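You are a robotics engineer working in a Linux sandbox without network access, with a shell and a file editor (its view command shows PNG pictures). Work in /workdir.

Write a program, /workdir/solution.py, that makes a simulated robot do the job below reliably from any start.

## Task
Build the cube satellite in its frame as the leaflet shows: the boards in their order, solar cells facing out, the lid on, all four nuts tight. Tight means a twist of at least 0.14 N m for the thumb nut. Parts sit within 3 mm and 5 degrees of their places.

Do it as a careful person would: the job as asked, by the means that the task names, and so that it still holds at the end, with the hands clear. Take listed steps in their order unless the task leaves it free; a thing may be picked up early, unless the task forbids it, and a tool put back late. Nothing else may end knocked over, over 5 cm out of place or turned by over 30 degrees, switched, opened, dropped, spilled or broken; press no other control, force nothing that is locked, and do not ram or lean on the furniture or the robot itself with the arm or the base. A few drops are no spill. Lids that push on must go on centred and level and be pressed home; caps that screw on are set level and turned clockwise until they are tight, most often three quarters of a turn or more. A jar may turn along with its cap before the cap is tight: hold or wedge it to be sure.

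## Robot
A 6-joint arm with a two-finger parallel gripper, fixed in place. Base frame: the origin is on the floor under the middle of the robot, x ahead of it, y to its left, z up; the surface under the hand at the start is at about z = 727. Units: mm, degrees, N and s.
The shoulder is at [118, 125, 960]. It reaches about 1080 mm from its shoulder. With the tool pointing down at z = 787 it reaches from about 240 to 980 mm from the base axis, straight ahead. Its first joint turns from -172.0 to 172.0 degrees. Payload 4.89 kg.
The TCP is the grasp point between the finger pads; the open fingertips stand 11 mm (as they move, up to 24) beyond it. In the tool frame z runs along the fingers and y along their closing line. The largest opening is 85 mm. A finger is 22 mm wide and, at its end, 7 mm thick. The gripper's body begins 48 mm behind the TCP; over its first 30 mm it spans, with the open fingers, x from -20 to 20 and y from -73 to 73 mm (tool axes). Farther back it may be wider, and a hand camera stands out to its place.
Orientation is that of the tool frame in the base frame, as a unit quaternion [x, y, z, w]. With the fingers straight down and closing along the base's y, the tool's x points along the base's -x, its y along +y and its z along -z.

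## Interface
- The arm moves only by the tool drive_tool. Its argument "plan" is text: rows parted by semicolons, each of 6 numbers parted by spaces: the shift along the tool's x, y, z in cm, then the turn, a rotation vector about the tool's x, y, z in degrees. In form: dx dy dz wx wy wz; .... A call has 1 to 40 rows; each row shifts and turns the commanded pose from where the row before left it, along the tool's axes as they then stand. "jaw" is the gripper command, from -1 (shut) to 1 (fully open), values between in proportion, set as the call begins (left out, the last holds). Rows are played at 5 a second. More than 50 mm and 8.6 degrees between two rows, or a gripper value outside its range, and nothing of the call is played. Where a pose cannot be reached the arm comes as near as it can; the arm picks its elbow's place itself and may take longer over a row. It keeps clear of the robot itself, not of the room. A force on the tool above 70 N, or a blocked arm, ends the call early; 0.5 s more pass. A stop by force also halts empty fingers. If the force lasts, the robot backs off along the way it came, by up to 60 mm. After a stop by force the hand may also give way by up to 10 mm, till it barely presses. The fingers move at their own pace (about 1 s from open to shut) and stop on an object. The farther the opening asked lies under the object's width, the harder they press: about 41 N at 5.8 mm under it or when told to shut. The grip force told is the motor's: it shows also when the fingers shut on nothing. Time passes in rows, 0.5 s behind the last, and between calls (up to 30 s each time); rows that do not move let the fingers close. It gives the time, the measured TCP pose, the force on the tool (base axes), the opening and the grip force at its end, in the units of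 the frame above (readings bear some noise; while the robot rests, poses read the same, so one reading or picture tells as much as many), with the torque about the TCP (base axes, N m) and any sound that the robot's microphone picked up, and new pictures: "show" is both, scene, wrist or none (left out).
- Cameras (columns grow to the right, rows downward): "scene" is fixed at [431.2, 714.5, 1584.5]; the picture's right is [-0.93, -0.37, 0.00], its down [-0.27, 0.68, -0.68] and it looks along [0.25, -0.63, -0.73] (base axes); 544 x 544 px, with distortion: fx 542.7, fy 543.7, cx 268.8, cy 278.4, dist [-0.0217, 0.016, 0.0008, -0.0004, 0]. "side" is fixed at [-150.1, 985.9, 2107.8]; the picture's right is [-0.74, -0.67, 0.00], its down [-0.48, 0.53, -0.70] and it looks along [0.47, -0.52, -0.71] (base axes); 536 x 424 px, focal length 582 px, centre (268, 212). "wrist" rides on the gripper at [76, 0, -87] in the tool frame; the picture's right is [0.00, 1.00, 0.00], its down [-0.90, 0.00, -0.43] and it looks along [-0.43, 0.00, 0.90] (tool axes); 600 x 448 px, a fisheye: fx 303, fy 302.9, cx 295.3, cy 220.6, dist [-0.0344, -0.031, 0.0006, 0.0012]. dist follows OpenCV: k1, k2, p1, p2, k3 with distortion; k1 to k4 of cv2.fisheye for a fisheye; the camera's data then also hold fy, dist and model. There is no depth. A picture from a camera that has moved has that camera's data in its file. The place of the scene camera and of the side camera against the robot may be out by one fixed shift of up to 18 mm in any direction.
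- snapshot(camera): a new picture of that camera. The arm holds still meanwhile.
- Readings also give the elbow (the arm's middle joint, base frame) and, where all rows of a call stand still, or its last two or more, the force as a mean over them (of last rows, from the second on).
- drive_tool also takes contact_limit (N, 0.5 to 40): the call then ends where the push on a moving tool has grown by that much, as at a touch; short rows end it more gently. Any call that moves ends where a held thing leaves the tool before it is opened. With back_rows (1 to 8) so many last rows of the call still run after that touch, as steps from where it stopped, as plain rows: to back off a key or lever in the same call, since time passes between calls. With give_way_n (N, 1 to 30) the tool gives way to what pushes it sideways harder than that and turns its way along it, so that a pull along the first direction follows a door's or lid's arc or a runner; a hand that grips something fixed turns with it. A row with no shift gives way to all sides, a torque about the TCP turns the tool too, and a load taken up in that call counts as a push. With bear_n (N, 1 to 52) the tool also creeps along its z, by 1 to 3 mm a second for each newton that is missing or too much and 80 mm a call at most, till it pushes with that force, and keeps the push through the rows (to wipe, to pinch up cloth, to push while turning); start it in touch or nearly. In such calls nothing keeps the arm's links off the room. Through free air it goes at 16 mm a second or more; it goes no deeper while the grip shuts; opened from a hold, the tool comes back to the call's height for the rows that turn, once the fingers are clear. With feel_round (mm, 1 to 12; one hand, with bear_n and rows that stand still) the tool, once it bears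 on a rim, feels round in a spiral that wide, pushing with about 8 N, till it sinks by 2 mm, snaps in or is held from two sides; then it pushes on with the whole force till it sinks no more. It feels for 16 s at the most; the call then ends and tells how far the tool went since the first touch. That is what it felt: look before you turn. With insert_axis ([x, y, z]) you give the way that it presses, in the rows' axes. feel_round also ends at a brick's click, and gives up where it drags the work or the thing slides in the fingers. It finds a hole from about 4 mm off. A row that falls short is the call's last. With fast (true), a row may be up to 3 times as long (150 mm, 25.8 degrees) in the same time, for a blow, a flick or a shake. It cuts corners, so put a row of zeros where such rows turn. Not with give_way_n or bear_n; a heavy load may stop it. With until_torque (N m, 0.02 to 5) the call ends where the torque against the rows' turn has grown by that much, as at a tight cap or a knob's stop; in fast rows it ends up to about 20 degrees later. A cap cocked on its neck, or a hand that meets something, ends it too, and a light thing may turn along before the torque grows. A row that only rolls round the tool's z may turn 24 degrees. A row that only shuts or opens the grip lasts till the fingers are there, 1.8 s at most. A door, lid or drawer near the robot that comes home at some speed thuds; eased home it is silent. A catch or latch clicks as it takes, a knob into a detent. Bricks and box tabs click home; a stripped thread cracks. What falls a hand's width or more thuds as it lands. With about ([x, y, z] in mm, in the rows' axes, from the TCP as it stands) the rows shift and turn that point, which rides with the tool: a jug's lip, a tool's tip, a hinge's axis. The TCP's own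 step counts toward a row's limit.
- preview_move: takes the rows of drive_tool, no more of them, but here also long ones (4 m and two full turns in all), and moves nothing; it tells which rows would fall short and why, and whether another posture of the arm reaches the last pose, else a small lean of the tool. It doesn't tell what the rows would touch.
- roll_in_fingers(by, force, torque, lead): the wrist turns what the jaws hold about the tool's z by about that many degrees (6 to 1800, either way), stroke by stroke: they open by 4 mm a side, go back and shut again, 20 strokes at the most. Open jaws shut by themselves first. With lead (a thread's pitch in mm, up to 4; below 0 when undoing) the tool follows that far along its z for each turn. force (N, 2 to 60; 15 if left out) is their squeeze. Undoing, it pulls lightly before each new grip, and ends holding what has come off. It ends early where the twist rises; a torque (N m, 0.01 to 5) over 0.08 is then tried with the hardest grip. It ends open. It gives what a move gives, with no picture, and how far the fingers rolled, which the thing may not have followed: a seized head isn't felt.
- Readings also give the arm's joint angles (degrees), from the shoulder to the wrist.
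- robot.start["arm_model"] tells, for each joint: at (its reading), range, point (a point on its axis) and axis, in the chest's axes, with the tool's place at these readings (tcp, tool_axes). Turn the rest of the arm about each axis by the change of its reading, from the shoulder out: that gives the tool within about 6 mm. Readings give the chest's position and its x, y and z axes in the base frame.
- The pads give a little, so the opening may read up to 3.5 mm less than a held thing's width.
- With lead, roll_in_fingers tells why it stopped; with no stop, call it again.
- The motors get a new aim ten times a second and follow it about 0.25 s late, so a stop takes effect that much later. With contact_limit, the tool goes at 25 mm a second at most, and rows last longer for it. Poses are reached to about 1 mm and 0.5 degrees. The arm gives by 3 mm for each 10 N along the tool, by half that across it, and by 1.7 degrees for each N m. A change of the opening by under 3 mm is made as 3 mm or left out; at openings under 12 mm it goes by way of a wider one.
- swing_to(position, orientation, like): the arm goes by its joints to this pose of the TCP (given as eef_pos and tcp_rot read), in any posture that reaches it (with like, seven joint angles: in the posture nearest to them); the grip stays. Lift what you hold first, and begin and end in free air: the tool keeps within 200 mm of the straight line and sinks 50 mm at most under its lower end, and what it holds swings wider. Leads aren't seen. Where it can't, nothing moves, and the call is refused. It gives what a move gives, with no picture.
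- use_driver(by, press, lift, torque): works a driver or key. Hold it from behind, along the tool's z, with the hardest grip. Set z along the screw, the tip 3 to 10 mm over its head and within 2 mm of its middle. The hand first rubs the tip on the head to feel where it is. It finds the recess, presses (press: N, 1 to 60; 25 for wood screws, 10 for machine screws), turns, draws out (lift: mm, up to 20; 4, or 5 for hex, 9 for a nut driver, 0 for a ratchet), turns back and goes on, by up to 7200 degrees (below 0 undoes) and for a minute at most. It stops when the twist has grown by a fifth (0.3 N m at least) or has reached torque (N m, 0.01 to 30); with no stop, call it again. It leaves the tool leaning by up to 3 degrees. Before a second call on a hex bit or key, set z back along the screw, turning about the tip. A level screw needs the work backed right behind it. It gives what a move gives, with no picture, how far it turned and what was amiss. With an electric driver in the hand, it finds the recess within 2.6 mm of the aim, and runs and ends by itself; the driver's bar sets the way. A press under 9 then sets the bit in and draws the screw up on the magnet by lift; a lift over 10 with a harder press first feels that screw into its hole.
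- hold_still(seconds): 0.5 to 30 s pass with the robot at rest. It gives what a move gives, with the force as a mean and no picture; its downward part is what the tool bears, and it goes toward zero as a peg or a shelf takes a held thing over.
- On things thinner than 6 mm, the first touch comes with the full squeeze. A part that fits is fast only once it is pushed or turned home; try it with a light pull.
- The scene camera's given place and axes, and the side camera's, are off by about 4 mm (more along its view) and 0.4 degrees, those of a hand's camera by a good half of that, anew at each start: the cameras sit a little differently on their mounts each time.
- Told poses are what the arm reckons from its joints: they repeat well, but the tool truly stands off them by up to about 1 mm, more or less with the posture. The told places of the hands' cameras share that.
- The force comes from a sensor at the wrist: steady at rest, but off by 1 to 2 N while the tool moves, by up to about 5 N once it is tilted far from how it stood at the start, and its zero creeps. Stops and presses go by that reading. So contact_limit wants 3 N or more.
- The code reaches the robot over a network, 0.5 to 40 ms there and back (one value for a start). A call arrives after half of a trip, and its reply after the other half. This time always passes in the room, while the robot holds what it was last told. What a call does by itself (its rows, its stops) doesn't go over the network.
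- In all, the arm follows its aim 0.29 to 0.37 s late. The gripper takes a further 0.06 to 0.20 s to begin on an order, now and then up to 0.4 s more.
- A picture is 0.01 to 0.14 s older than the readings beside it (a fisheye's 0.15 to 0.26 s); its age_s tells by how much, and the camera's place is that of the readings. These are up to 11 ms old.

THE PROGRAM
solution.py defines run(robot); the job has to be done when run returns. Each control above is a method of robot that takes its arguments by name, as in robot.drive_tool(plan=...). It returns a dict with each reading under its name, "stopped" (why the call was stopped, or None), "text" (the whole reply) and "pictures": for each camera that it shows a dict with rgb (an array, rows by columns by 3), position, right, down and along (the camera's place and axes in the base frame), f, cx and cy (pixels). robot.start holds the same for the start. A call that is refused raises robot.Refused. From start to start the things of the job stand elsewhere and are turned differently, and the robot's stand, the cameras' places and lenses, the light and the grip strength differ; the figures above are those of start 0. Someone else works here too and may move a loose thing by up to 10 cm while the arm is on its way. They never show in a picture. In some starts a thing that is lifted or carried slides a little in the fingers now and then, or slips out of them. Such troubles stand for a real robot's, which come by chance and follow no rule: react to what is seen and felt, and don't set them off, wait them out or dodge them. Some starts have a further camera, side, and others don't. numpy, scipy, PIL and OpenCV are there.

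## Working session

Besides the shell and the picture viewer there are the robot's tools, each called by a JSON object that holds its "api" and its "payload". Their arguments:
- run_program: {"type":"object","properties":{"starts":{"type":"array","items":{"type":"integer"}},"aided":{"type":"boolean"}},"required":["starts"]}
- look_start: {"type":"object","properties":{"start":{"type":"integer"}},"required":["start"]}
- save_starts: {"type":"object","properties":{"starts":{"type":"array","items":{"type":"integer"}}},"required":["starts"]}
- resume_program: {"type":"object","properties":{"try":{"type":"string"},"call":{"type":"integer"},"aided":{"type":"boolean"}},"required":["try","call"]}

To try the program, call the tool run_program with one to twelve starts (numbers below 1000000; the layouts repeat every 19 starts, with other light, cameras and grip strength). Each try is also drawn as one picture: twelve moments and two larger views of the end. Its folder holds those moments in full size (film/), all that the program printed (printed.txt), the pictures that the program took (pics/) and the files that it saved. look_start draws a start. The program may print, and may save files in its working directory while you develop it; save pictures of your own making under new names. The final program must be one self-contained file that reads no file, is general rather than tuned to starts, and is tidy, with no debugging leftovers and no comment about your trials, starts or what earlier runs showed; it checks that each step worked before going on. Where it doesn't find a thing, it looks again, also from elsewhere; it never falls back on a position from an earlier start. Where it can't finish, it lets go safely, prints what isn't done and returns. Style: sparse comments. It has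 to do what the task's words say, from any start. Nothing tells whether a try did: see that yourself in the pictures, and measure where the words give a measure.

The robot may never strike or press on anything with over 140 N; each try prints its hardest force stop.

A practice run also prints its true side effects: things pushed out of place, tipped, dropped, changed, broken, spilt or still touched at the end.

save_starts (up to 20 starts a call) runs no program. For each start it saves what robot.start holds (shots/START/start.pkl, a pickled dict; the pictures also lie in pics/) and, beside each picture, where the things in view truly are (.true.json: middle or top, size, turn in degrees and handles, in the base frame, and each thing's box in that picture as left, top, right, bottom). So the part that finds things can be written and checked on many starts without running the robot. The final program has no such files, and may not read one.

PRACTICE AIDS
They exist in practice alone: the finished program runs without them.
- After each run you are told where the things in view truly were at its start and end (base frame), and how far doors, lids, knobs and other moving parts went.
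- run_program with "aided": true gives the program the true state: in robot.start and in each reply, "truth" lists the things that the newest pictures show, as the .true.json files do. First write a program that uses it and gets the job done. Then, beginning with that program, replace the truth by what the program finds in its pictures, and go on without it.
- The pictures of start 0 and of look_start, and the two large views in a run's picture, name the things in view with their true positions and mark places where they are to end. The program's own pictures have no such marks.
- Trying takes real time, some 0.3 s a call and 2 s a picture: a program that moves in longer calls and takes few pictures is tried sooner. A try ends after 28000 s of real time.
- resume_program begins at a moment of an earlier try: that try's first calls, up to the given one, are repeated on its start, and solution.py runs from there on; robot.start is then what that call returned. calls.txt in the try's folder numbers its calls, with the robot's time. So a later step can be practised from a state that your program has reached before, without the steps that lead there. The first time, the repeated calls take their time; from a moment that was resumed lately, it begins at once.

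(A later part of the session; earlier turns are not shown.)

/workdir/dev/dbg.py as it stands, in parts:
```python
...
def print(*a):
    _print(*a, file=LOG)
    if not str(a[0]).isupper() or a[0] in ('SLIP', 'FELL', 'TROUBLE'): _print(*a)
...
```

```bash
cd /workdir && dev/ev.py 032_start6 "stopped on its way" 0 8 8 v; echo; dev/ev.py 032_start8 "doesn't go in" 0 22 26
```

```text
1622 drag [594.4 -410.9 787.6] a [0.3 0. -85.4] F [-0.4 0.1 -0.2] w 60.0 g 0.1 
EXAMINE solar panel 0.73 [-316. -352.    2.] 0 162_examine_round
FOUND solar panel [-315.9 -352.     2.7] 180 -69
GRIP None [24.  0. 88.] 90
1651 pick>travel>rise [593. -436. 833.1] a [15.1 -1. 85.8] F [-1.9 0. -0.4] w 84.8 g 0.1 
1656 pick>travel [518.2 -452.1 879.2] a [50.8 -69.1 -46.8] F [-6.1 1.4 2.8] w 24.5 g 0.1 
1657 pick>travel [514.2 -452.3 881.1] a [53. -72.7 -53.6] F [-6.5 1. 3.8] w 24.5 g 0.0 
1659 pick>travel [514.3 -442.3 829.4] a [53.6 -72.8 -53.1] F [-6.7 1.6 3.3] w 24.5 g 0.2 @ 4: the arm was blocked (forearm on something outside)
Trouble: the arm was stopped on its way.
1660 recover>let_go>grip [514.4 -442.3 829.4] a [53.6 -72.8 -53.1] F [-6.7 1.6 3.4] w 34.3 g 0.1 
1662 recover>let_go [484.2 -452. 837.3] a [53.9 -72.5 -52.9] F [-6.7 1.3 3.4] w 34.3 g 0.0 @ 4: the arm was blocked (forearm on something outside)
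1664 recover>search>rise [484.2 -451.3 949.2] a [53.4 -72.3 -53.6] F [-6.2 1.3 2.9] w 34.3 g 0.0 @ 4: the arm was blocked (forearm on something outside)
Trouble: the arm was stopped on its way.
1665 recover>let_go>grip [484.2 -451. 949.5] a [53.5 -72.4 -53.6] F [-6.3 1.4 2.8] w 44.4 g 0.1 
1666 recover>let_go [459.9 -467.9 947.1] a [53.7 -72.6 -53.8] F [-6.4 1.9 3.4] w 44.4 g 0.1 @ 4: the arm was blocked
1667 recover>search>rise [459.2 -464.8 950.4] a [54. -73. -55.] F [-6.7 1.4 3.1] w 44.4 g 0.0 @ 1: the arm was blocked (forearm on something outside)
Trouble: the arm was stopped on its way.

FOUND solar panel [ -79.4 -370.1   49.6] 90 0
GRIP None [ 0.  0. 88.] 180
647 pick>lower [684.8 -250. 820.9] a [0.2 0.1 0.3] F [1.1 0.5 0.5] w 24.0 g 0.0 
648 pick>grip [684.9 -249.3 820.6] a [0.5 0.1 0.3] F [1.3 1.6 0.6] w 3.2 g 26.5 
659 enter>lower [764.5 166. 914.8] a [0. 0.1 -0.1] F [1.2 0.1 0.6] w 2.9 g 26.9 
ENTER solar panel [-0.1 -0.1 83.3] -0.0 -6.7
660 enter>engaged [764.2 168.9 914.6] a [-0.1 0.1 -0.1] F [1.8 -0.7 0.4] w 3.2 g 27.2 
661 enter>engaged [764.2 163.1 915.] a [0. -0.1 0.] F [1.3 1.5 -0.3] w 3.2 g 27.2 
663 enter>engaged [764.5 166.3 914.8] a [-0.2 -0.1 -0.] F [1.6 0.2 -0.2] w 2.9 g 27.1 
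PUSH [-0.7  1.5  0.3]
668 enter>lower [764.7 166.1 915.7] a [-0.2 -0.1 0.] F [1.3 0.1 0.2] w 2.9 g 27.3 
ENTER solar panel [ 0.5 -0.3 84.2] 0.1 -5.8
670 enter>engaged [764.1 169.4 915.7] a [-0.1 0.1 0.] F [1.4 -1.1 0.1] w 3.2 g 27.0 
671 enter>engaged [764.5 164.1 915.4] a [0.2 0.2 -0.] F [1.2 1.1 -0.2] w 3.2 g 26.7 
672 enter>engaged [764.2 166.2 915.3] a [0. 0.1 0.] F [1.6 0. 0.] w 2.9 g 27.2 
PUSH [-1.1  1.1  0. ]
678 enter>lower [764.7 166.6 915.8] a [0.1 0.1 -0.] F [1.5 0.4 0.6] w 2.9 g 27.1 
ENTER solar panel [ 0.1  0.7 84.3] 0.1 -5.7
679 enter>engaged [764.2 169. 915.7] a [0. -0.2 0.] F [1.4 -0.9 0.4] w 3.2 g 27.0 
681 enter>engaged [764.2 163.6 915.7] a [0.3 -0.2 -0.] F [1.6 1.5 0.] w 3.2 g 26.9 
682 enter>engaged [764. 165.6 915.4] a [0.1 -0.3 -0.] F [1.2 0.2 0.] w 2.9 g 27.0 
PUSH [-0.9  1.5  0.2]
Trouble: the solar panel doesn't go in.
691 recover>let_go>put_down>lower [642.5 281.8 774.7] a [27.6 -48.3 -60.3] F [-1. 0.2 2.5] w 3.5 g 27.9 @ 9: touch
692 recover>let_go>put_down>release>grip [642.6 281.9 774.9] a [27.5 -47.8 -60.2] F [-1.1 -0. 1.2] w 19.8 g 0.4 
694 recover>let_go>put_down [611.2 263. 800.2] a [27.5 -47.8 -60.2] F [-0.6 -0.3 1.2] w 19.8 g 0.0 
EXAMINE solar panel 0.8 [-83. 184.   3.] 1 075_examine_round
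FOUND solar panel [-82.2 184.1   2.2] 0 119
DRAG [[-82.0, 184.0, 0.0], [-320.0, 301.0, 0.0]] 25 80 -165 60
746 drag>lower [682.9 304.2 748.2] a [-0.1 -0.1 14.7] F [1.7 -0.3 1.1] w 60.2 g 0.1 @ 5: touch
747 drag [654.9 300.2 748.5] a [0. -0.1 25.3] F [1.7 -0.1 2.8] w 60.2 g 0.3 
749 drag [624.6 299.9 748.4] a [0.1 -0.1 36.1] F [2.4 -0.1 2.9] w 60.5 g 1.3 
751 drag [595.4 301.2 748.3] a [-0.2 0.2 46.] F [2.2 0.7 3.3] w 60.2 g 0.6 
753 drag [564.5 303.8 748.4] a [0.1 -0.1 56.6] F [2.8 -0.5 3.6] w 60.2 g 0.5 
755 drag [535.6 329.2 748.1] a [0. -0. 66.9] F [1.4 -1.5 4.3] w 60.2 g 0.8 
758 drag [504.7 361.1 748.2] a [0. -0. 77.5] F [1.9 -0.9 3.5] w 60.2 g 0.2 
760 drag [475.2 389.9 748.5] a [0.2 -0. 87.9] F [2.5 -0.9 4.3] w 60.2 g 0.3 
763 drag [445.8 420.7 748.4] a [-0.2 -0. 94.6] F [1.8 -0.7 3.1] w 60.2 g 0.2 
764 drag [445.7 421.1 786.9] a [-0.2 -0. 94.6] F [1.4 -0.2 0.] w 60.2 g 0.1 
EXAMINE solar panel 0.73 [-318.  301.    4.] 0 079_examine_round
FOUND solar panel [-317.6  301.     2.2] 0 18
GRIP None [36.  0. 88.] 90
809 pick>lower [399. 450.1 728.5] a [-75.1 -49.2 213.1] F [0.7 -1.5 -0.2] w 24.3 g 0.2 
811 pick>grip [399. 450.2 728.5] a [-75.2 -49.2 213.5] F [0.8 -1. -0.6] w 2.9 g 27.1 
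824 enter>lower [800.8 165.7 913.8] a [0. 14.8 -0.2] F [1.7 0.2 0.6] w 2.9 g 26.6 
ENTER solar panel [ 0.2 -0.3 84.2] -0.1 -5.8
825 enter>engaged [800.6 168. 913.8] a [-0.2 14.9 -0.1] F [2.1 -1.8 0.3] w 2.9 g 26.6 
826 enter>engaged [800.9 164.2 913.6] a [0.5 14.8 -0.1] F [2.2 2.7 -0.5] w 3.2 g 26.6 
828 enter>engaged [801.5 165.9 913.4] a [0. 14.9 -0.2] F [1.7 0.1 0.2] w 2.9 g 26.9 
```

```bash
cd /workdir && python3 - <<'E'
import glob,re,collections,numpy as np
D=collections.defaultdict(list)
for f in sorted(glob.glob('runs/029*/log.txt')+glob.glob('runs/03[02]*/log.txt')):
    kind=grip=None
    for l in open(f):
        if l.startswith('GRIP'): grip=l.split('[')[1].split(']')[0].split()[-1]
        if l.startswith('ENTER'): kind=l.split('[')[0][6:]
        if l.startswith('PUSH'): D[kind,grip].append([float(x) for x in l.split('[')[1].split(']')[0].split()])
for k,v in sorted(D.items()):
    v=np.array(v); d=v[:,1]-v[:,0]; print(k,len(v),'diff',np.percentile(d,[0,10,50,100]).round(1),'sides min',(v[:,2]-v[:,0]).min().round(1),(v[:,1]-v[:,2]).min().round(1))
E
dev/ev.py 032_start10 "^FELL" 0 0 12; echo ...; dev/ev.py 032_start10 "gripped right" 0 9 8;  echo; dev/ev.py 032_start8 "get to" 0 6 20
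```

```text
('battery board ', '47.') 14 diff [5.4 6.3 7.8 9.7] sides min 2.5 2.6
('computer board ', '50.') 14 diff [6.3 6.6 7.1 8.1] sides min 3.1 2.1
('lid ', '30.') 5 diff [7.3 7.4 7.7 8.6] sides min 3.5 3.0
('radio board ', '50.') 14 diff [5.7 6.1 6.8 8.7] sides min 2.1 1.5
('solar panel ', '78.') 5 diff [5.6 5.6 6.6 6.9] sides min 2.0 3.4
('solar panel ', '85.') 1 diff [5.4 5.4 5.4 5.4] sides min 2.9 2.5
('solar panel ', '88.') 35 diff [ 2.2  2.3  4.6 11.7] sides min 0.5 1.1
('solar panel ', '90.') 1 diff [3.8 3.8 3.8 3.8] sides min 2.0 1.8
('solar panel ', '94.') 3 diff [3.6 3.8 4.5 4.9] sides min 1.5 2.1
('solar panel ', '97.') 5 diff [2.3 2.7 3.4 4.4] sides min 1.5 0.7
('thumb nut ', '34.') 20 diff [ 5.6  6.8  8.2 12.3] sides min 3.7 1.9
FELL solar panel [([-78.0, -278.0, 50.0], 2)]
Trouble: dropped on purpose.
217 recover>let_go>grip [785.4 -254. 846.8] a [-0.1 -0.2 0.5] F [-0.4 -0. -0.4] w 23.9 g 0.0 
218 recover>let_go [785.4 -254.1 891.6] a [-0.1 -0.2 0.5] F [-0.8 0. -1.] w 23.9 g 0.1 
STRAYS solar panel [(0.47, 181, -106, 41), (0.18, -191, -281, 39), (0.26, 0, -40, 31), (0.3, -77, -281, 54), (0.27, -81, -373, 99), (0.19, -179, -381, 192)] 031_search_round
EXAMINE solar panel 0.32 [ -77. -280.   55.] 87 035_examine_round
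FOUND solar panel [ -79.8 -320.8   49.5] 90 0
GRIP None [ 0.  0. 88.] 180
274 pick>lower [785.3 -300.9 820.7] a [0.2 0.1 0.1] F [-0.2 0.2 -0.1] w 23.9 g 0.1 
276 pick>grip [785.4 -301.3 819.8] a [0. 0.1 0.] F [0.3 -0.3 0.1] w 2.7 g 20.7 
286 enter>lower [911.5 20.3 914.9] a [-0.2 -0. -89.6] F [-0.2 0.4 -0.3] w 2.7 g 21.4 
ENTER solar panel [ 0.6  0.1 84.1] 0.2 -5.9
287 enter>engaged [913.6 20.7 914.7] a [0. -0. -89.8] F [-1.7 -0. -0.2] w 3.0 g 21.6 
...
Trouble: dropped on purpose.
469 recover>let_go>grip [815.3 -194.5 896.] a [-0.1 0.2 0.2] F [-1.1 -0.6 -0.8] w 23.9 g 0.1 
470 recover>let_go [815.5 -194.7 941.1] a [-0.1 0.1 0.2] F [-0.3 0.1 -1.] w 23.9 g 0.0 
STRAYS solar panel [(0.54, -77, -276, 54), (0.47, 211, -94, 28), (0.39, 102, -2, 73), (0.18, -249, -242, 3), (0.32, 38, -8, 114), (0.38, -80, -409, 56), (0.26, 12, -23, 7 049_search_round
EXAMINE solar panel 0.55 [ -75. -277.   52.] 83 053_examine_round
FOUND solar panel [ -76.  -277.3   50.9] 96 -90
GRIP 35 [-51.   0.  45.] 174
522 pick>lower [789.4 -252.2 828.3] a [-6.1 0. -0.3] F [-0.3 -0.3 -0.6] w 23.9 g 0.1 
528 pick>grip [789.5 -252.1 828.8] a [-6.1 0. -0.2] F [0. -0.2 1.] w 6.5 g 25.7 
Trouble: the solar panel isn't gripped right.
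529 recover>let_go>grip [789.3 -252. 828.4] a [-6.1 0. -0.2] F [-0.3 0. 0.2] w 24.3 g 0.1 
530 recover>let_go [789.3 -247. 872.7] a [-6.1 0. -0.2] F [-0.7 0.2 -0.8] w 24.3 g 0.1 
STRAYS solar panel [(0.52, -75, -276, 53), (0.46, 166, -111, 40), (0.17, -202, -293, 33), (0.26, 3, -64, 76), (0.22, 60, -115, 145), (0.37, -84, -411, 55), (0.28, -26, -3 057_search_round
EXAMINE solar panel 0.52 [ -77. -274.   52.] 87 061_examine_round
FOUND solar panel [ -77.3 -275.1   50.9] 93 0
GRIP None [ 0.  0. 78.] 177
584 pick>lower [788. -252.8 810.5] a [-2.7 0.8 -0.6] F [-0.5 0.5 -0.4] w 23.6 g 0.1 
590 pick>grip [788.2 -254.7 811.1] a [-3.4 0.6 -0.3] F [-0.1 -5.1 -0.8] w 8.7 g 26.2 

970 drag [753.8 -240. 788.1] a [-0.2 -0.4 -121.8] F [0.8 -0.5 0.7] w 60.2 g 0.4 
971 drag [753.8 -240. 828.4] a [-0.1 -0.5 -121.8] F [0.8 -0.2 0.9] w 60.2 g 0.0 
EXAMINE solar panel 0.52 [ -64. -361.   36.] 21 096_examine_round
FOUND solar panel [ -63.3 -361.7   35.2] 160 -5
GRIP None [-36.   0.  97.] 110
1005 pick>lower [671.9 -174.3 792.] a [-69.7 -10.8 -170.6] F [1.7 0.1 0.1] w 24.0 g 0.2 @ 10: the arm was blocked (forearm on something outside)
Trouble: the fingers don't get to the solar panel.
1006 recover>let_go>grip [671.7 -174.2 792.2] a [-69.6 -10.8 -170.7] F [1.9 0.7 -1.] w 33.9 g 0.0 
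1008 recover>let_go [664. -132.7 806.] a [-69.7 -10.8 -170.6] F [2.1 -1.1 -0.5] w 33.9 g 0.1 
STRAYS solar panel [(0.73, -74, -365, 35), (0.5, 170, -279, 40), (0.48, 120, -121, 50), (0.2, -277, -223, 33), (0.34, 49, -130, 132), (0.35, 19, -71, 80), (0.3, 21, -305, 100_search_round
EXAMINE solar panel 0.72 [ -74. -364.   36.] 26 104_examine_round
FOUND solar panel [ -74.2 -365.9   34.6] 154 0
GRIP None [ 0.  0. 88.] 116
1059 pick>lower [690.7 -175.4 795.6] a [-64. -0. -179.7] F [2.6 0.6 0.1] w 23.7 g 0.0 @ 6: touch
Trouble: the fingers don't get to the solar panel.
1060 recover>let_go>grip [690.6 -175.9 794.6] a [-64. 0.8 -180.3] F [1.9 1.2 -0.8] w 33.6 g 0.0 
1062 recover>let_go [690.5 -135.8 814.7] a [-64. 0.6 -180.3] F [2. -1.1 -1.] w 33.6 g 0.2 
STRAYS solar panel [(0.72, -74, -366, 35), (0.49, 192, -273, 43), (0.47, 83, -119, 58), (0.48, 83, -120, 58), (0.2, -277, -219, 37), (0.27, 17, -71, 77), (0.31, 54, -124, 108_search_round
EXAMINE solar panel 0.72 [ -75. -367.   34.] 30 112_examine_round
FOUND solar panel [ -74.1 -366.5   34.7] 152 0
GRIP None [-16.   0.  88.] 117
1114 pick>lower [664.7 -174.2 799.6] a [-60.5 -18.3 -170.8] F [1.9 1.5 -0.8] w 23.7 g 0.0 @ 4: touch
Trouble: the fingers don't get to the solar panel.
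1115 recover>let_go>grip [663.7 -173.9 799.7] a [-60.4 -18.3 -170.7] F [1.9 1. -0.8] w 33.6 g 0.0 
1116 recover>let_go [652.5 -136.6 819.4] a [-60.5 -18.3 -170.7] F [1. -1.5 -0.2] w 33.6 g 0.0 
STRAYS solar panel [(0.72, -74, -366, 34), (0.51, 169, -280, 40), (0.49, 120, -121, 51), (0.2, -278, -222, 33), (0.34, 44, -132, 133), (0.35, 17, -72, 80), (0.3, 16, -306 116_search_round
EXAMINE solar panel 0.51 [ 198. -267.   40.] 82 120_examine_round
```

```bash
cd /workdir && ls && wc -l src/*.py && cat src/a_head.py src/b_arm.py
```

```text
__pycache__
dev
ds
pics
runs
shots
solution.py
src
start0
v
  134 src/a_head.py
  193 src/b_arm.py
   85 src/c_view.py
  187 src/d_fit.py
   55 src/e_frame.py
  377 src/f_parts.py
  287 src/g_bench.py
  406 src/h_job.py
 1724 total
"""Builds the cube satellite: three boards, four solar panels, the lid and four thumb nuts."""
import contextlib
import copy
import functools
import itertools
import re

import cv2
import numpy as np
from scipy import ndimage
from scipy.optimize import least_squares
from scipy.spatial.transform import Rotation

DOWN = np.diag([-1.0, 1.0, -1.0])
UP = np.array([0.0, 0.0, 1.0])
STILL = np.zeros(6)
TABLE = 727.0
APPROACH = 45.0
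OVERHANG = 28.0


class Trouble(Exception):
    """A step that didn't work and may be tried again."""


class Slipped(Trouble):
    """A part left the fingers."""


class Failure(Exception):
    """A step that can't be put right."""


def norm(v):
    return np.linalg.norm(v, axis=-1)


def wrap(angle):
    return (angle + 180) % 360 - 180


def turn(vector):
    return Rotation.from_rotvec(vector, degrees=True).as_matrix()


def vector_of(R):
    return Rotation.from_matrix(R).as_rotvec(degrees=True)


def heading(v):
    return np.degrees(np.arctan2(v[1], v[0]))


class Pose:
    def __init__(self, p=(0, 0, 0), R=np.eye(3)):
        self.p, self.R = np.array(p, float), R

    def __matmul__(self, other):
        return Pose(self(other.p), self.R @ other.R)

    def __call__(self, points):
        return np.asarray(points, float) @ self.R.T + self.p

    def inverse(self):
        return Pose(-self.R.T @ self.p, self.R.T)

    def shifted(self, v):
        return Pose(self.p + v, self.R)

    def raised(self, height):
        return self.shifted(UP * height)

    def at_height(self, z):
        return self.raised(z - self.p[2])

    def nudged(self, d):
        """Shifted by d[:3] and turned by d[3:], in its own axes."""
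        return self @ Pose(d[:3], turn(d[3:]))

    def tipped(self, vector):
        return Pose(self.p, turn(vector) @ self.R)

    @property
    def yaw(self):
        return heading(self.R[:, 0])

    @property
    def tilt(self):
        return np.degrees(np.arccos(np.clip(self.R[2, 2], -1, 1)))


def level(p, yaw=0.0):
    return Pose(p, turn(UP * yaw))


def hand_at(p, yaw=0.0):
    """Fingers down; the camera is on the side opposite to the heading yaw."""
    return Pose(p, turn(UP * yaw) @ DOWN)


def leaning(p, angles):
    """A hand's pose from its lean about x and y and its heading."""
    return hand_at(p, angles[2]).tipped([angles[0], angles[1], 0])


def lean_of(up):
    """The level rotation vector that takes the vertical to this direction."""
    axis = np.cross(UP, up)
    return axis / (norm(axis) + 1e-12) * np.degrees(np.arctan2(norm(axis), up[2]))


class Box:
    """A solid that stands on a pose."""

    def __init__(self, pose, half_x, half_y, height):
        self.pose, self.half = pose @ Pose(UP * height / 2), np.array([half_x, half_y, height / 2])

    def points(self):
        return self.pose(np.array(list(itertools.product(np.linspace(-1, 1, 5), repeat=3))) * self.half)

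    def distances(self, points):
        beyond = np.abs(self.pose.inverse()(points)) - self.half
        return norm(np.maximum(beyond, 0)) + np.minimum(beyond.max(-1), 0)

    def crossing(self, points, way, margin=0.0):
        """How far along a way each point enters and leaves the box."""
        start, way = self.pose.inverse()(points), way @ self.pose.R + 1e-9
        a, b = ((side * (self.half + margin) - start) / way for side in (-1, 1))
        return np.minimum(a, b).max(-1), np.maximum(a, b).min(-1)

    def lift(self, points, margin):
        """How far the points have to rise to pass over the box."""
        enter, leave = self.crossing(points, UP, margin)
        return leave[enter < leave].max(initial=-np.inf)


def tip_length(width):
    """How far the fingertips stand beyond the TCP at an opening."""
    return np.sqrt(57.5 ** 2 - (width / 2 - 5.5) ** 2) - 33


@functools.lru_cache(None)
def hand_pieces(width):
    """The hand as convex pieces in the tool frame, each filled with points."""
    h, t = width / 2, tip_length(width)
    finger = [((-11, 11, h, h + 7, t), (-11, 11, h, h + 7, t - 8)),
              ((-11, 11, h, h + 13, t - 8), (-11, 11, h, h + 13, t - 38)),
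              ((-14, 14, h, h + 31, t - 40), (-8, 8, 40, 70, -68 - 0.3 * width)),
              ((-20, 20, h, h + 15, t - 38), (-20, 20, 5, 25, -78))]
    mirrored = [[(x0, x1, -y1, -y0, z) for x0, x1, y0, y1, z in piece] for piece in finger]
    body = [((-20, 20, -25, 25, -48), (-20, 20, -42, 42, -103)),
            ((-38, 38, -38, 38, -103), (-40, 40, -40, 40, -200)),
            ((-54, -34, -18, 18, -81), (-54, -34, -18, 18, -120)),
            ((62, 88, -14, 14, -85), (38, 100, -14, 14, -120))]
    return [np.array([(x, y, z) for x0, x1, y0, y1, z in np.linspace(*piece, 7)
                      for x in np.linspace(x0, x1, 4) for y in np.linspace(y0, y1, 4)])
            for piece in finger + mirrored + body]


def plan_of(rows):
    return '; '.join(' '.join(f'{v:.4f}' for v in row / [10, 10, 10, 1, 1, 1]) for row in rows)


class Arm:
    """Moves the tool to poses in the base frame and keeps the latest readings."""

    def __init__(self, robot):
        self.robot = robot
        model = robot.start['arm_model']
        point = np.array(model['point']) + robot.start['chest position']
        tcp = np.array(model['tcp']) + robot.start['chest position']
        side, wrist = np.array(model['axis'][1]), np.array(model['axis'][5])
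        self.base = point[0]
        self.offset = (point[5] - point[0]) @ side
        self.links = sum(norm(np.cross(point[b] - point[a], side)) for a, b in ((1, 3), (3, 4)))
        self.knuckle = abs((point[6] - point[5]) @ wrist)
        self.length = norm(np.cross(tcp - point[5], wrist))
        self.roll_limit = model['range'][6][1] - 4
        self.holding = False
        self.read(robot.start)
        self.resync()
        picture = robot.start['pictures']['wrist']
        self.seat = self.told_seat = self.pose.inverse() @ Pose(picture['position'], axes_of(picture))

    def read(self, reply):
        self.reply = reply
        self.pose = Pose(reply['eef_pos'], Rotation.from_quat(reply['tcp_rot']).as_matrix())
        self.force = np.array(reply.get('mean force', reply['wrist_force']), float)
        self.width = reply['grip_width']
        self.stopped = reply['stopped']

    def resync(self):
        self.aim = self.pose.shifted(-self.force * [0.15, 0.15, 0.3])
        self.samples = 0

    def joints(self, pose):
        """The first joint's angle, the common axis of the next three, and the wrist's two centres."""
        wrist = pose.p - self.length * pose.R[:, 2]
        first = heading(wrist - self.base) - np.degrees(np.arcsin(min(1, self.offset / norm((wrist - self.base)[:2]))))
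        side = turn(UP * first)[:, 1]
        out = np.cross(pose.R[:, 2], side)
        return first, side, wrist, wrist - self.knuckle * out / norm(out)

    def posture(self, pose):
        """First joint, last joint and the spare length of the arm at a pose."""
        first, side, _, knuckle = self.joints(pose)
        spare = self.links - norm(knuckle - self.offset * side - self.base)
        return first, np.degrees(np.arctan2(side @ pose.R[:, 0], side @ pose.R[:, 1])), spare

    def reaches(self, pose, spare=8.0, ease=0.0):
        """Whether the arm gets to a pose with its wrist some degrees off its limits."""
        first, roll, left = self.posture(pose)
        outward, sideways, up = pose.R[:, 2] @ turn(UP * first)
        return (spare <= left < self.links - 190 and abs(roll) <= self.roll_limit - ease and abs(sideways) < np.cos(np.radians(17 + ease))
                and -105 < np.degrees(np.arctan2(outward, -up)) < 65)

    def body(self, pose, *widths):
        """Points of the hand at some openings, and of the wrist."""
        _, side, wrist, knuckle = self.joints(pose)
        ball = 55 * np.r_[np.eye(3), -np.eye(3)]
        hand = np.concatenate([piece for width in widths for piece in hand_pieces(round(width))])
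        return np.concatenate([pose(hand), wrist + ball, knuckle + ball, knuckle - self.offset * side + ball])

    def within_reach(self, pose, spare=8.0, pivot=0.0):
        """The pose, leant outward as far as the arm's length requires, about a point along the fingers."""
        for _ in range(12):
            first, _, left = self.posture(pose)
            if left > spare - 0.1:
                break
            lean = turn(UP * first)[:, 1] * np.degrees((left - spare) / (self.length + pivot))
            pose = (pose @ Pose(UP * pivot)).tipped(lean) @ Pose(-UP * pivot)
        return pose

    def angles(self, pose):
        lean = lean_of(-pose.R[:, 2])
        first, roll, _ = self.posture(pose)
        yaw = heading((turn(-lean) @ pose.R @ DOWN)[:, 0])
        return np.r_[lean[:2], first - roll + wrap(yaw - first + roll)]

    def between(self, start, goal, shares):
        """Poses on the way to a goal."""
        a, b = self.angles(start), self.angles(goal)
        spare = min(8.0, self.posture(start)[2], self.posture(goal)[2])
        return [self.within_reach(leaning(start.p + t * (goal.p - start.p), a + t * (b - a)), spare) for t in shares]

    def path(self, start, goal, step, swing):
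        n = int(np.ceil(max(0.5, norm(goal.p - start.p) / step, norm(self.angles(goal) - self.angles(start)) / swing)))
        poses = [start] + self.between(start, goal, np.arange(1, n) / n)
        steps = [p.inverse() @ q for p, q in zip(poses, poses[1:] + [goal])]
        return [np.r_[s.p, vector_of(s.R)] for s in steps]

    def confirms(self, hand):
        """Whether the robot itself expects to get to a pose along the fingers, coming from above."""
        before = self.within_reach(hand @ Pose(-UP * APPROACH), 4)
        poses = [self.aim, self.within_reach(before.raised(120), 4), before, hand]
        rows = [row for start, goal in zip(poses, poses[1:]) for row in self.path(start, goal, 100, 20)]
        try:
            short = re.search(r'fall short: [^(]*?(\d+) \(', self.robot.preview_move(plan=plan_of(rows))['text'])
        except self.robot.Refused:
            return False
        return not short or int(short[1]) < len(rows) - 1

    def drive(self, rows, width=None, **options):
        if width is not None:
            options['jaw'] = float(np.clip(width / 42.5 - 1, -1, 1))
        try:
            self.read(self.robot.drive_tool(plan=plan_of(rows), **options))
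        except self.robot.Refused as refusal:
            raise Trouble(f'a move was refused ({refusal})') from None
        for row in rows:
            self.aim = self.aim.nudged(row)
        error = self.aim.inverse() @ self.pose
        loaded = norm(self.force) > 3.5
        if self.stopped or 'bear_n' in options or (norm(error.p) > 3 and not loaded):
            self.resync()
        elif not loaded:
            # The aim can't be read back, so it is averaged from the readings.
            self.samples += 1
            self.aim = self.aim.nudged(np.r_[error.p, vector_of(error.R)] * max(1 / self.samples, 0.25))
        if self.holding and (self.width < 1.2 or 'left the tool' in (self.stopped or '')):
            self.holding = False
            raise Slipped('a part slipped out of the fingers')
        return not self.stopped

    def go(self, goal, step=40.0, swing=8.0, rest=0, **options):
        rows = self.path(self.aim, goal, step, swing) + [STILL] * rest
        while len(rows) > 40:
            early = {k: v for k, v in options.items() if k != 'show'}
            if not self.drive(rows[:36], **early):
                return False
            rows = rows[36:]
        return self.drive(rows, **options)

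    def move(self, goal, **options):
        if not self.go(goal, **options):
            raise Trouble('the arm was stopped on its way')

    def rise(self, height, **options):
        if self.aim.p[2] < height - 2:
            self.move(self.within_reach(self.aim.at_height(height), 4), **options)

    def lower(self, goal, limit=5.0):
        """Goes on slowly; tells whether it got there without a touch."""
        return self.go(goal, step=4, contact_limit=limit)

    def settle(self, goal):
        """Goes to a pose and corrects a sideways error larger than the arm's own steps."""
        self.move(goal, step=20, rest=1)
        for _ in range(2):
            error = (goal.p - self.pose.p) * [1, 1, 0]
            if norm(error) > 0.65:
                self.move(self.aim.shifted(0.6 * error))

    def roll(self, angle, step, pitch=0.0, **options):
        """Turns the hand clockwise about the fingers; tells whether nothing stopped it."""
        n = int(np.ceil(abs(angle) / step + 1e-6))
        return self.drive([np.array([0, 0, pitch / 360, 0, 0, 1]) * angle / n] * n, **options)

    def grip(self, width):
        self.drive([STILL], width=width)
        return self.width

    def look(self):
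        self.drive([STILL] * 2, show='wrist')
        picture = self.reply['pictures']['wrist']
        # The camera's axes are told more finely than the tool's.
        return View(picture, Pose(self.pose.p, axes_of(picture) @ self.told_seat.R.T), self.seat, self.width)
```

```bash
cd /workdir && cat src/g_bench.py
```

```text
class Bench:
    """Knows what stands on the table, keeps the hand clear of it, and finds the parts."""

    def __init__(self, arm):
        self.arm = arm
        self.table = TABLE
        self.frame = self.leaflet = self.rack = self.mat = self.edge = None
        self.fixed, self.walls, self.fitted = [], [], []
        self.leads = {kind: [] for kind in (BATTERY, COMPUTER, RADIO, LID, NUT, PANEL)}
        self.fallen, self.guesses, self.misses = set(), set(), []

    def top(self):
        """The table, up to its front edge once that is known."""
        if self.edge is None:
            return Box(Pose(UP * (self.table - 150)), 3000, 3000, 150)
        return Box(self.frame @ Pose([self.edge + 1000, 0, -150]), 1000, 2000, 150)

    def loose(self, but=None):
        return [(kind, pose) for kind, poses in self.leads.items()
                for pose in poses[:kind.count + len(self.guesses.intersection(poses))] if pose is not but]

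    def built(self):
        return self.fixed + [box for kind, pose in self.fitted for box in kind.solids(pose)]

    def boxes(self, but=None):
        return self.built() + [box for kind, pose in self.loose(but) for box in kind.solids(pose)]

    def clearance(self, points, but=None):
        return min([box.distances(points).min() for box in self.boxes(but) + self.walls], default=np.inf)

    def lift(self, points, margin, but=None):
        return max(box.lift(points, margin) for box in [self.top()] + self.boxes(but))

    def travel(self, goal, load=(), **options):
        """Goes to a pose over all that stands between, no higher than the hand and its load have to be."""
        arm = self.arm
        floor = self.table + (max([kind.height for kind, _ in self.loose() if kind is not PANEL], default=10) + 10 if len(load) else 80)
        t = np.linspace(0, 1, 21)
        poses = arm.between(arm.aim, goal, t)
        heights = []
        for pose in poses:
            points = np.r_[arm.body(pose, arm.width, options.get('width', arm.width))[::3], pose(np.reshape(load, (-1, 3)))]
            heights.append(pose.p[2] + max(self.lift(points, 18), floor - points[:, 2].min()))
        heights = np.array(heights)
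        heights[[0, -1]] = np.maximum(heights[[0, -1]], [arm.aim.p[2], goal.p[2]])
        step = 25 if len(load) else 40
        arm.rise(heights[0], step=step)
        i = 0
        while i < len(t) - 1:
            i += 1 + np.argmax((heights[i + 1:] - heights[i]) / (t[i + 1:] - t[i]) + 8 * t[i + 1:])
            arm.move(arm.within_reach(poses[i].at_height(heights[i]), 3), step=step, **options)
        if heights[-1] > goal.p[2] + 1:
            arm.move(goal, step=step)

    def look(self):
        view = self.arm.look()
        view.mat = self.mat
        return view

    def look_from(self, pose, width=85):
        self.travel(self.arm.within_reach(pose), width=width)
        return self.look()

    def look_round(self, place, distances):
        """Views of a place from four sides that have it in sight, each from as near as there is room."""
        arm = self.arm
        poses = []
        for yaw in arm.posture(hand_at(place))[0] + np.arange(-135, 136, 30):
            tries = [arm.within_reach(level(place, yaw) @ Pose(R=turn([0, -15, 0])) @ hand_at(UP * d), 8, d) for d in distances]
            bodies = [(pose, arm.body(pose, 85)) for pose in tries if arm.reaches(pose, 5)]
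            poses += [pose for pose, body in bodies if self.lift(body, 18) < 0 < self.clearance(body)][:1]
        crossings = [np.array([box.crossing(place, pose(arm.seat.p) - place) for box in self.built()]).T for pose in poses]
        in_sight = [pose for pose, (enter, leave) in zip(poses, crossings) if not ((0 < enter) & (enter < leave)).any()]
        poses = in_sight if len(in_sight) > 2 else poses
        poses = [poses[round(k)] for k in np.linspace(0, len(poses) - 1, min(4, len(poses)))]
        return [self.look_from(pose) for pose in poses[::1 if arm.posture(arm.aim)[1] > 0 else -1]]

    def find_frame(self):
        for place in ((830, 20), (800, -200), (800, 240), (650, 0), (620, -300), (620, 300)):
            frame = find_frame(self.look_from(hand_at([*place, self.table + 305])), self.table)
            if frame is None:
                continue
            view = self.look_from(hand_at(frame.p + [40, 0, 280]))
            frame = find_frame(view, self.table)
            if frame is not None and self.measure_frame(frame):
                return
        raise Trouble("the frame wasn't found")

    def measure_frame(self, rough):
        """Looks at the frame from all sides, which also gives the camera's true seat on the hand."""
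        poses = [hand_at([40, 0, 253]), hand_at([-20, 0, 165])]
        poses += [hand_at(UP * 165, yaw) for yaw in (-90, -160, 90, 150)]
        poses += [Pose(UP * 13, turn(lean)) @ hand_at(UP * 185) for lean in ((25, 0, 0), (-25, 0, 0), (0, -22, 0))]
        poses = [rough @ pose for pose in poses]
        views = [self.look_from(pose) for pose in poses if self.arm.reaches(pose, -40)]
        found = calibrate(views, rough, self.arm.seat)
        if found is None:
            return False
        self.frame, self.arm.seat = found
        self.table = self.frame.p[2]
        self.mat = views[0].mat = mat_colour(views[0], self.frame)
        self.leaflet = Box(find_leaflet(views[0], self.frame)[1] @ Pose(R=LEAFLET_LEAN) @ Pose([22, 0, 0]), 25, 205, 340)
        self.fixed = [self.leaflet, Box(self.frame, 80, 80, 8), Box(self.frame, 51, 51, 16)]
        self.fixed += [Box(self.frame @ Pose([x, y, 0]), 6, 6, POST_TOP) for x in (-45, 45) for y in (-45, 45)]
        self.fixed += [Box(self.frame @ Pose(rod), 4, 4, ROD_TOP) for rod in RODS]
        # The table stands in a corner of the room.
        self.walls = [Box(self.frame @ Pose(middle), 1000, 1000, 2000) for middle in ([0, -1585, -500], [1410, 0, -500])]
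        return True

    def on_mat(self, points, margin=60):
        x, y, _ = np.moveaxis(self.frame.inverse()(points), -1, 0)
        return (np.abs(x) < 318 + margin / 3) & (np.abs(y) < 436 + margin)

    def against_mat(self, view):
        """A copy of a view without the table's rim and the walls, which are as pale as a panel's back."""
        rays, view = view.rays(), copy.copy(view)
        ends = view.camera.p + rays * (view.camera.p[2] - self.table) / np.maximum(-rays[..., 2:], 1e-3)
        mat = cv2.resize(self.on_mat(ends, 0).astype(np.float32), view.clear.shape[::-1])
        view.clear = view.clear * np.maximum(mat, tinted(view, violet))
        return view

    def spot(self, kind, views):
        """Rough places of upright parts of a kind in some views, the likeliest first."""
        hidden = [Box(self.frame, 82, 82, 16), Box(self.frame, 52, 52, 132)] + self.fixed
        hidden += [other.box(pose) for other, pose in self.loose() if other is PANEL or kind is NUT and other is not NUT]
        seen = [s for view in views for s in kind.sightings(view.without(hidden), self.table) if self.on_mat(s[1].p)]
        places = []
        for _, pose in sorted(seen, key=lambda s: -s[0]):
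            if all(norm(pose.p - other.p) > kind.half + 6 for other in places):
                places.append(pose)
        return places

    def survey(self, number=0):
        near, far, side = ((-190, -20, 0), (-130, 60, 110), (-230, 20, -110))[number % 3]
        places = [(near, -270), (far, -270), (far, 0), (far, 290), (near, 290), (near, 0)]
        views = [self.look_from(self.frame @ hand_at([x, y + side, 300])) for x, y in places]
        if self.rack is None:
            self.find_rack(views)
        for kind in (BATTERY, COMPUTER, RADIO, LID, NUT):
            if not self.leads[kind] and sum(other is kind for other, _ in self.fitted) < kind.count:
                self.leads[kind] = self.spot(kind, views)
        return views

    def find_rack(self, views):
        hidden = [Box(self.frame, 82, 82, 16), Box(self.frame, 52, 52, 132), self.leaflet]
        score, rack = max((find_rack(view.without(hidden), self.table) for view in views), key=lambda t: t[0])
        if score > 0.4:
            self.rack = rack
            self.fixed.append(Box(rack.at_height(self.table), 50, 95, 14))
            self.leads[PANEL] = self.slots()

    def slots(self):
        return [self.rack @ Pose([0, k * RACK_PITCH, 0]) for k in (1.5, 0.5, -0.5, -1.5) if self.rack]

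    def is_known(self, kind, core, things):
        return any(other is kind and kind.box(pose).distances(core.p) < 5 for other, pose in things)

    def make_out(self, kind, views, middle):
        """A score and the pose of the core of a part that lies anyhow near a point."""
        size = 2.2 * kind.half + 6
        cloud = Cloud(views, kind, middle - size, middle + size, kind.half / 20)
        cloud.fill([self.top()] + self.built(), -kind.half / 12, -0.5 if kind is NUT else 0)
        return cloud.match(kind, middle)

    def shade(self, views):
        racked = [PANEL.box(pose) for pose in self.leads[PANEL] if pose not in self.fallen]
        return [view.behind(self.built() + racked) for view in views]

    def strays(self, kind, views, place, reach):
        """Rough poses of parts of a kind round a place that aren't accounted for, the likeliest first."""
        step = 4 if kind is NUT else 7
        views = [self.against_mat(view) for view in views] if kind is PANEL else views
        cloud = Cloud(views, kind, np.r_[place[:2] - reach, self.table - 2 * step], np.r_[place[:2] + reach, self.table + 180], step)
        cloud.values *= cloud.witnesses > 1
        cloud.fill(self.built(), 0, 0)
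        cloud.fill([kind.box(pose) for other, pose in self.loose() if other is kind], kind.half / 2, 0)
        height = cloud.points[..., 2] - self.table
        supported = height < 20 + kind.half
        for stand in filter(None, (self.frame, self.rack)):
            supported |= norm((cloud.points - stand.p)[..., :2]) < 65 + kind.half
        votes = (cloud.blurred(0.4 * kind.half) - cloud.blurred(kind.half) - 0.04) * supported * (height > 0) * self.on_mat(cloud.points)
        found = [self.make_out(kind, views, cloud.points[cell]) for cell in summits(votes, int(2 * kind.half / step) | 1, 8)]
        print('STRAYS', kind.name, [(round(float(score), 2), *(core.p - self.frame.p).round().astype(int).tolist()) for score, core in found])
        found = [(score - 0.1 * sum(norm(core.p - miss) < 12 for miss in self.misses), core) for score, core in found
                 if score > kind.least_score and self.on_mat(core.p) and not self.is_known(kind, core, self.fitted + self.loose())]
        return [core @ kind.core.inverse() for _, core in sorted(found, key=lambda t: -t[0])[:3]]

    def guess(self, kind, poses, fallen=True):
        self.leads[kind][:0] = poses
        self.guesses.update(poses)
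        if fallen:
            self.fallen.update(poses)

    def search(self, kind, place, hints):
        """Looks round a place for a part that has fallen or been moved; hints are poses that it may have."""
        place = np.r_[place[:2], self.table + 20]
        self.arm.rise(self.table + 240)
        views = self.shade(self.look_round(place, (220, 260, 300)))
        poses = self.strays(kind, views, place, 280) if len(views) > 1 else []
        for hint in hints:
            if norm((hint.p - place)[:2]) < 200 and all(norm((hint @ kind.core).p - (pose @ kind.core).p) > 10 for pose in poses):
                poses.append(copy.copy(hint))
        self.guess(kind, poses)

    def note(self, kind, pose, fallen):
        self.leads[kind] = [pose] + [lead for lead in self.leads[kind] if lead not in self.guesses]
        if fallen:
            self.fallen.add(pose)

    def glance(self, kind, near):
        """The pose of a part that stands near a pose as it should, or None."""
        view = self.look_from(kind.viewpoint(near, self.arm.posture(hand_at(near.p))[0]))
        return kind.locate(view, near, 12)

    def examine(self, kind, near):
        """The pose of a part that lies anyhow near a pose, or None."""
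        middle = (near @ kind.core).p
        views = self.shade(self.look_round(middle, (100, 135, 170, 210, 250)))
        if len(views) < 2:
            return None
        score, core = self.make_out(kind, views, middle)
        print('EXAMINE', kind.name, round(score, 2), (core.p - self.frame.p).round(), round(core.tilt))
        pose = kind.resolve(views, core) if score > kind.least_score else None
        return None if pose is None or self.is_known(kind, pose @ kind.core, self.fitted) else pose

    def find(self, kind):
        """The pose of the next part of a kind; it stays the first of the leads."""
        for number in range(4):
            if number:
                views = self.survey(number)
                if len(self.leads[kind]) + sum(other is kind for other, _ in self.fitted) < kind.count + (number > 1):
                    self.guess(kind, self.strays(kind, self.shade(views), self.frame.p, 480))
                    self.guess(kind, self.slots() if kind is PANEL else [], False)
            while self.leads[kind]:
                near = self.leads[kind][0]
                try:
                    pose = (self.examine if near in self.fallen else self.glance)(kind, near)
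                finally:
                    self.leads[kind].remove(near)
                if pose is not None:
                    self.note(kind, pose, near in self.fallen)
                    return pose
                if near not in self.guesses:
                    self.search(kind, near.p, [near])
        raise Failure(f'no {kind.name} is to be found')

    def feel_edge(self):
        """Finds the table's front edge with the fingertips."""
        arm = self.arm
        for x in range(-360, -600, -50):
            tips = [self.frame @ hand_at([x, y, tip_length(0) - 10]) for y in (-200, -100, 0, -300, 100)]
            hand = max(tips, key=lambda hand: min(100, self.clearance(hand.p[None])))
            self.travel(hand.raised(30), width=0)
            if arm.lower(hand, 4) and not arm.lower(hand.shifted(80 * self.frame.R[:, 0]), 4):
                arm.resync()
                self.edge = self.frame.inverse()(arm.pose.p)[0] + 11
                print('EDGE', self.edge, arm.force)
                return arm.move(arm.aim.shifted(-8 * self.frame.R[:, 0]))
        raise Trouble("the table's edge wasn't found")

    def routes(self, kind, start, part):
        """Places on the table, what it costs to slide a part from a point to each, and the room there."""
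        places = self.frame(grid(500, 10))
        fixed, loose = (np.min([box.distances(places + UP * 3) for box in boxes], axis=0) - 1.4 * kind.half
                        for boxes in (self.built(), self.boxes(part)))
        hand = np.min([box.distances(places + UP * 85) for box in self.boxes(part)], axis=0) - 90
        x, y, _ = np.moveaxis(grid(500, 10), -1, 0)
        reach = self.arm.links + self.arm.knuckle - norm((places - self.arm.base)[..., :2])
        room = np.min([fixed, hand, reach, 370 - np.abs(y)], axis=0)
        toll = 1 + 400 * ramp(room, 12, -100) ** 2 + 8 * ramp(loose, 12, -30) + 3 * ramp(x - (self.edge or -300), 60, 10)
        costs = np.where(norm(places - start) == norm(places - start).min(), 0, np.inf)
        lengths = norm(grid(1, 1))
        for _ in range(150):
            padded = np.pad(costs, 1, constant_values=np.inf)
            costs = np.min([padded[i:, j:][:len(costs), :len(costs)] + lengths[i, j] * toll for i, j in np.ndindex(3, 3)], axis=0)
        return places, costs, np.min([loose, hand], axis=0)


def way_back(costs, cell):
    """The cells from the cheapest of a map to this one."""
    cells = [np.array(cell)]
    while costs[tuple(cells[0])] > 0:
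        near = np.clip(cells[0] + list(np.ndindex(3, 3)) - 1, 0, len(costs) - 1)
        cells.insert(0, near[costs[tuple(near.T)].argmin()])
    return tuple(np.transpose(cells))
```

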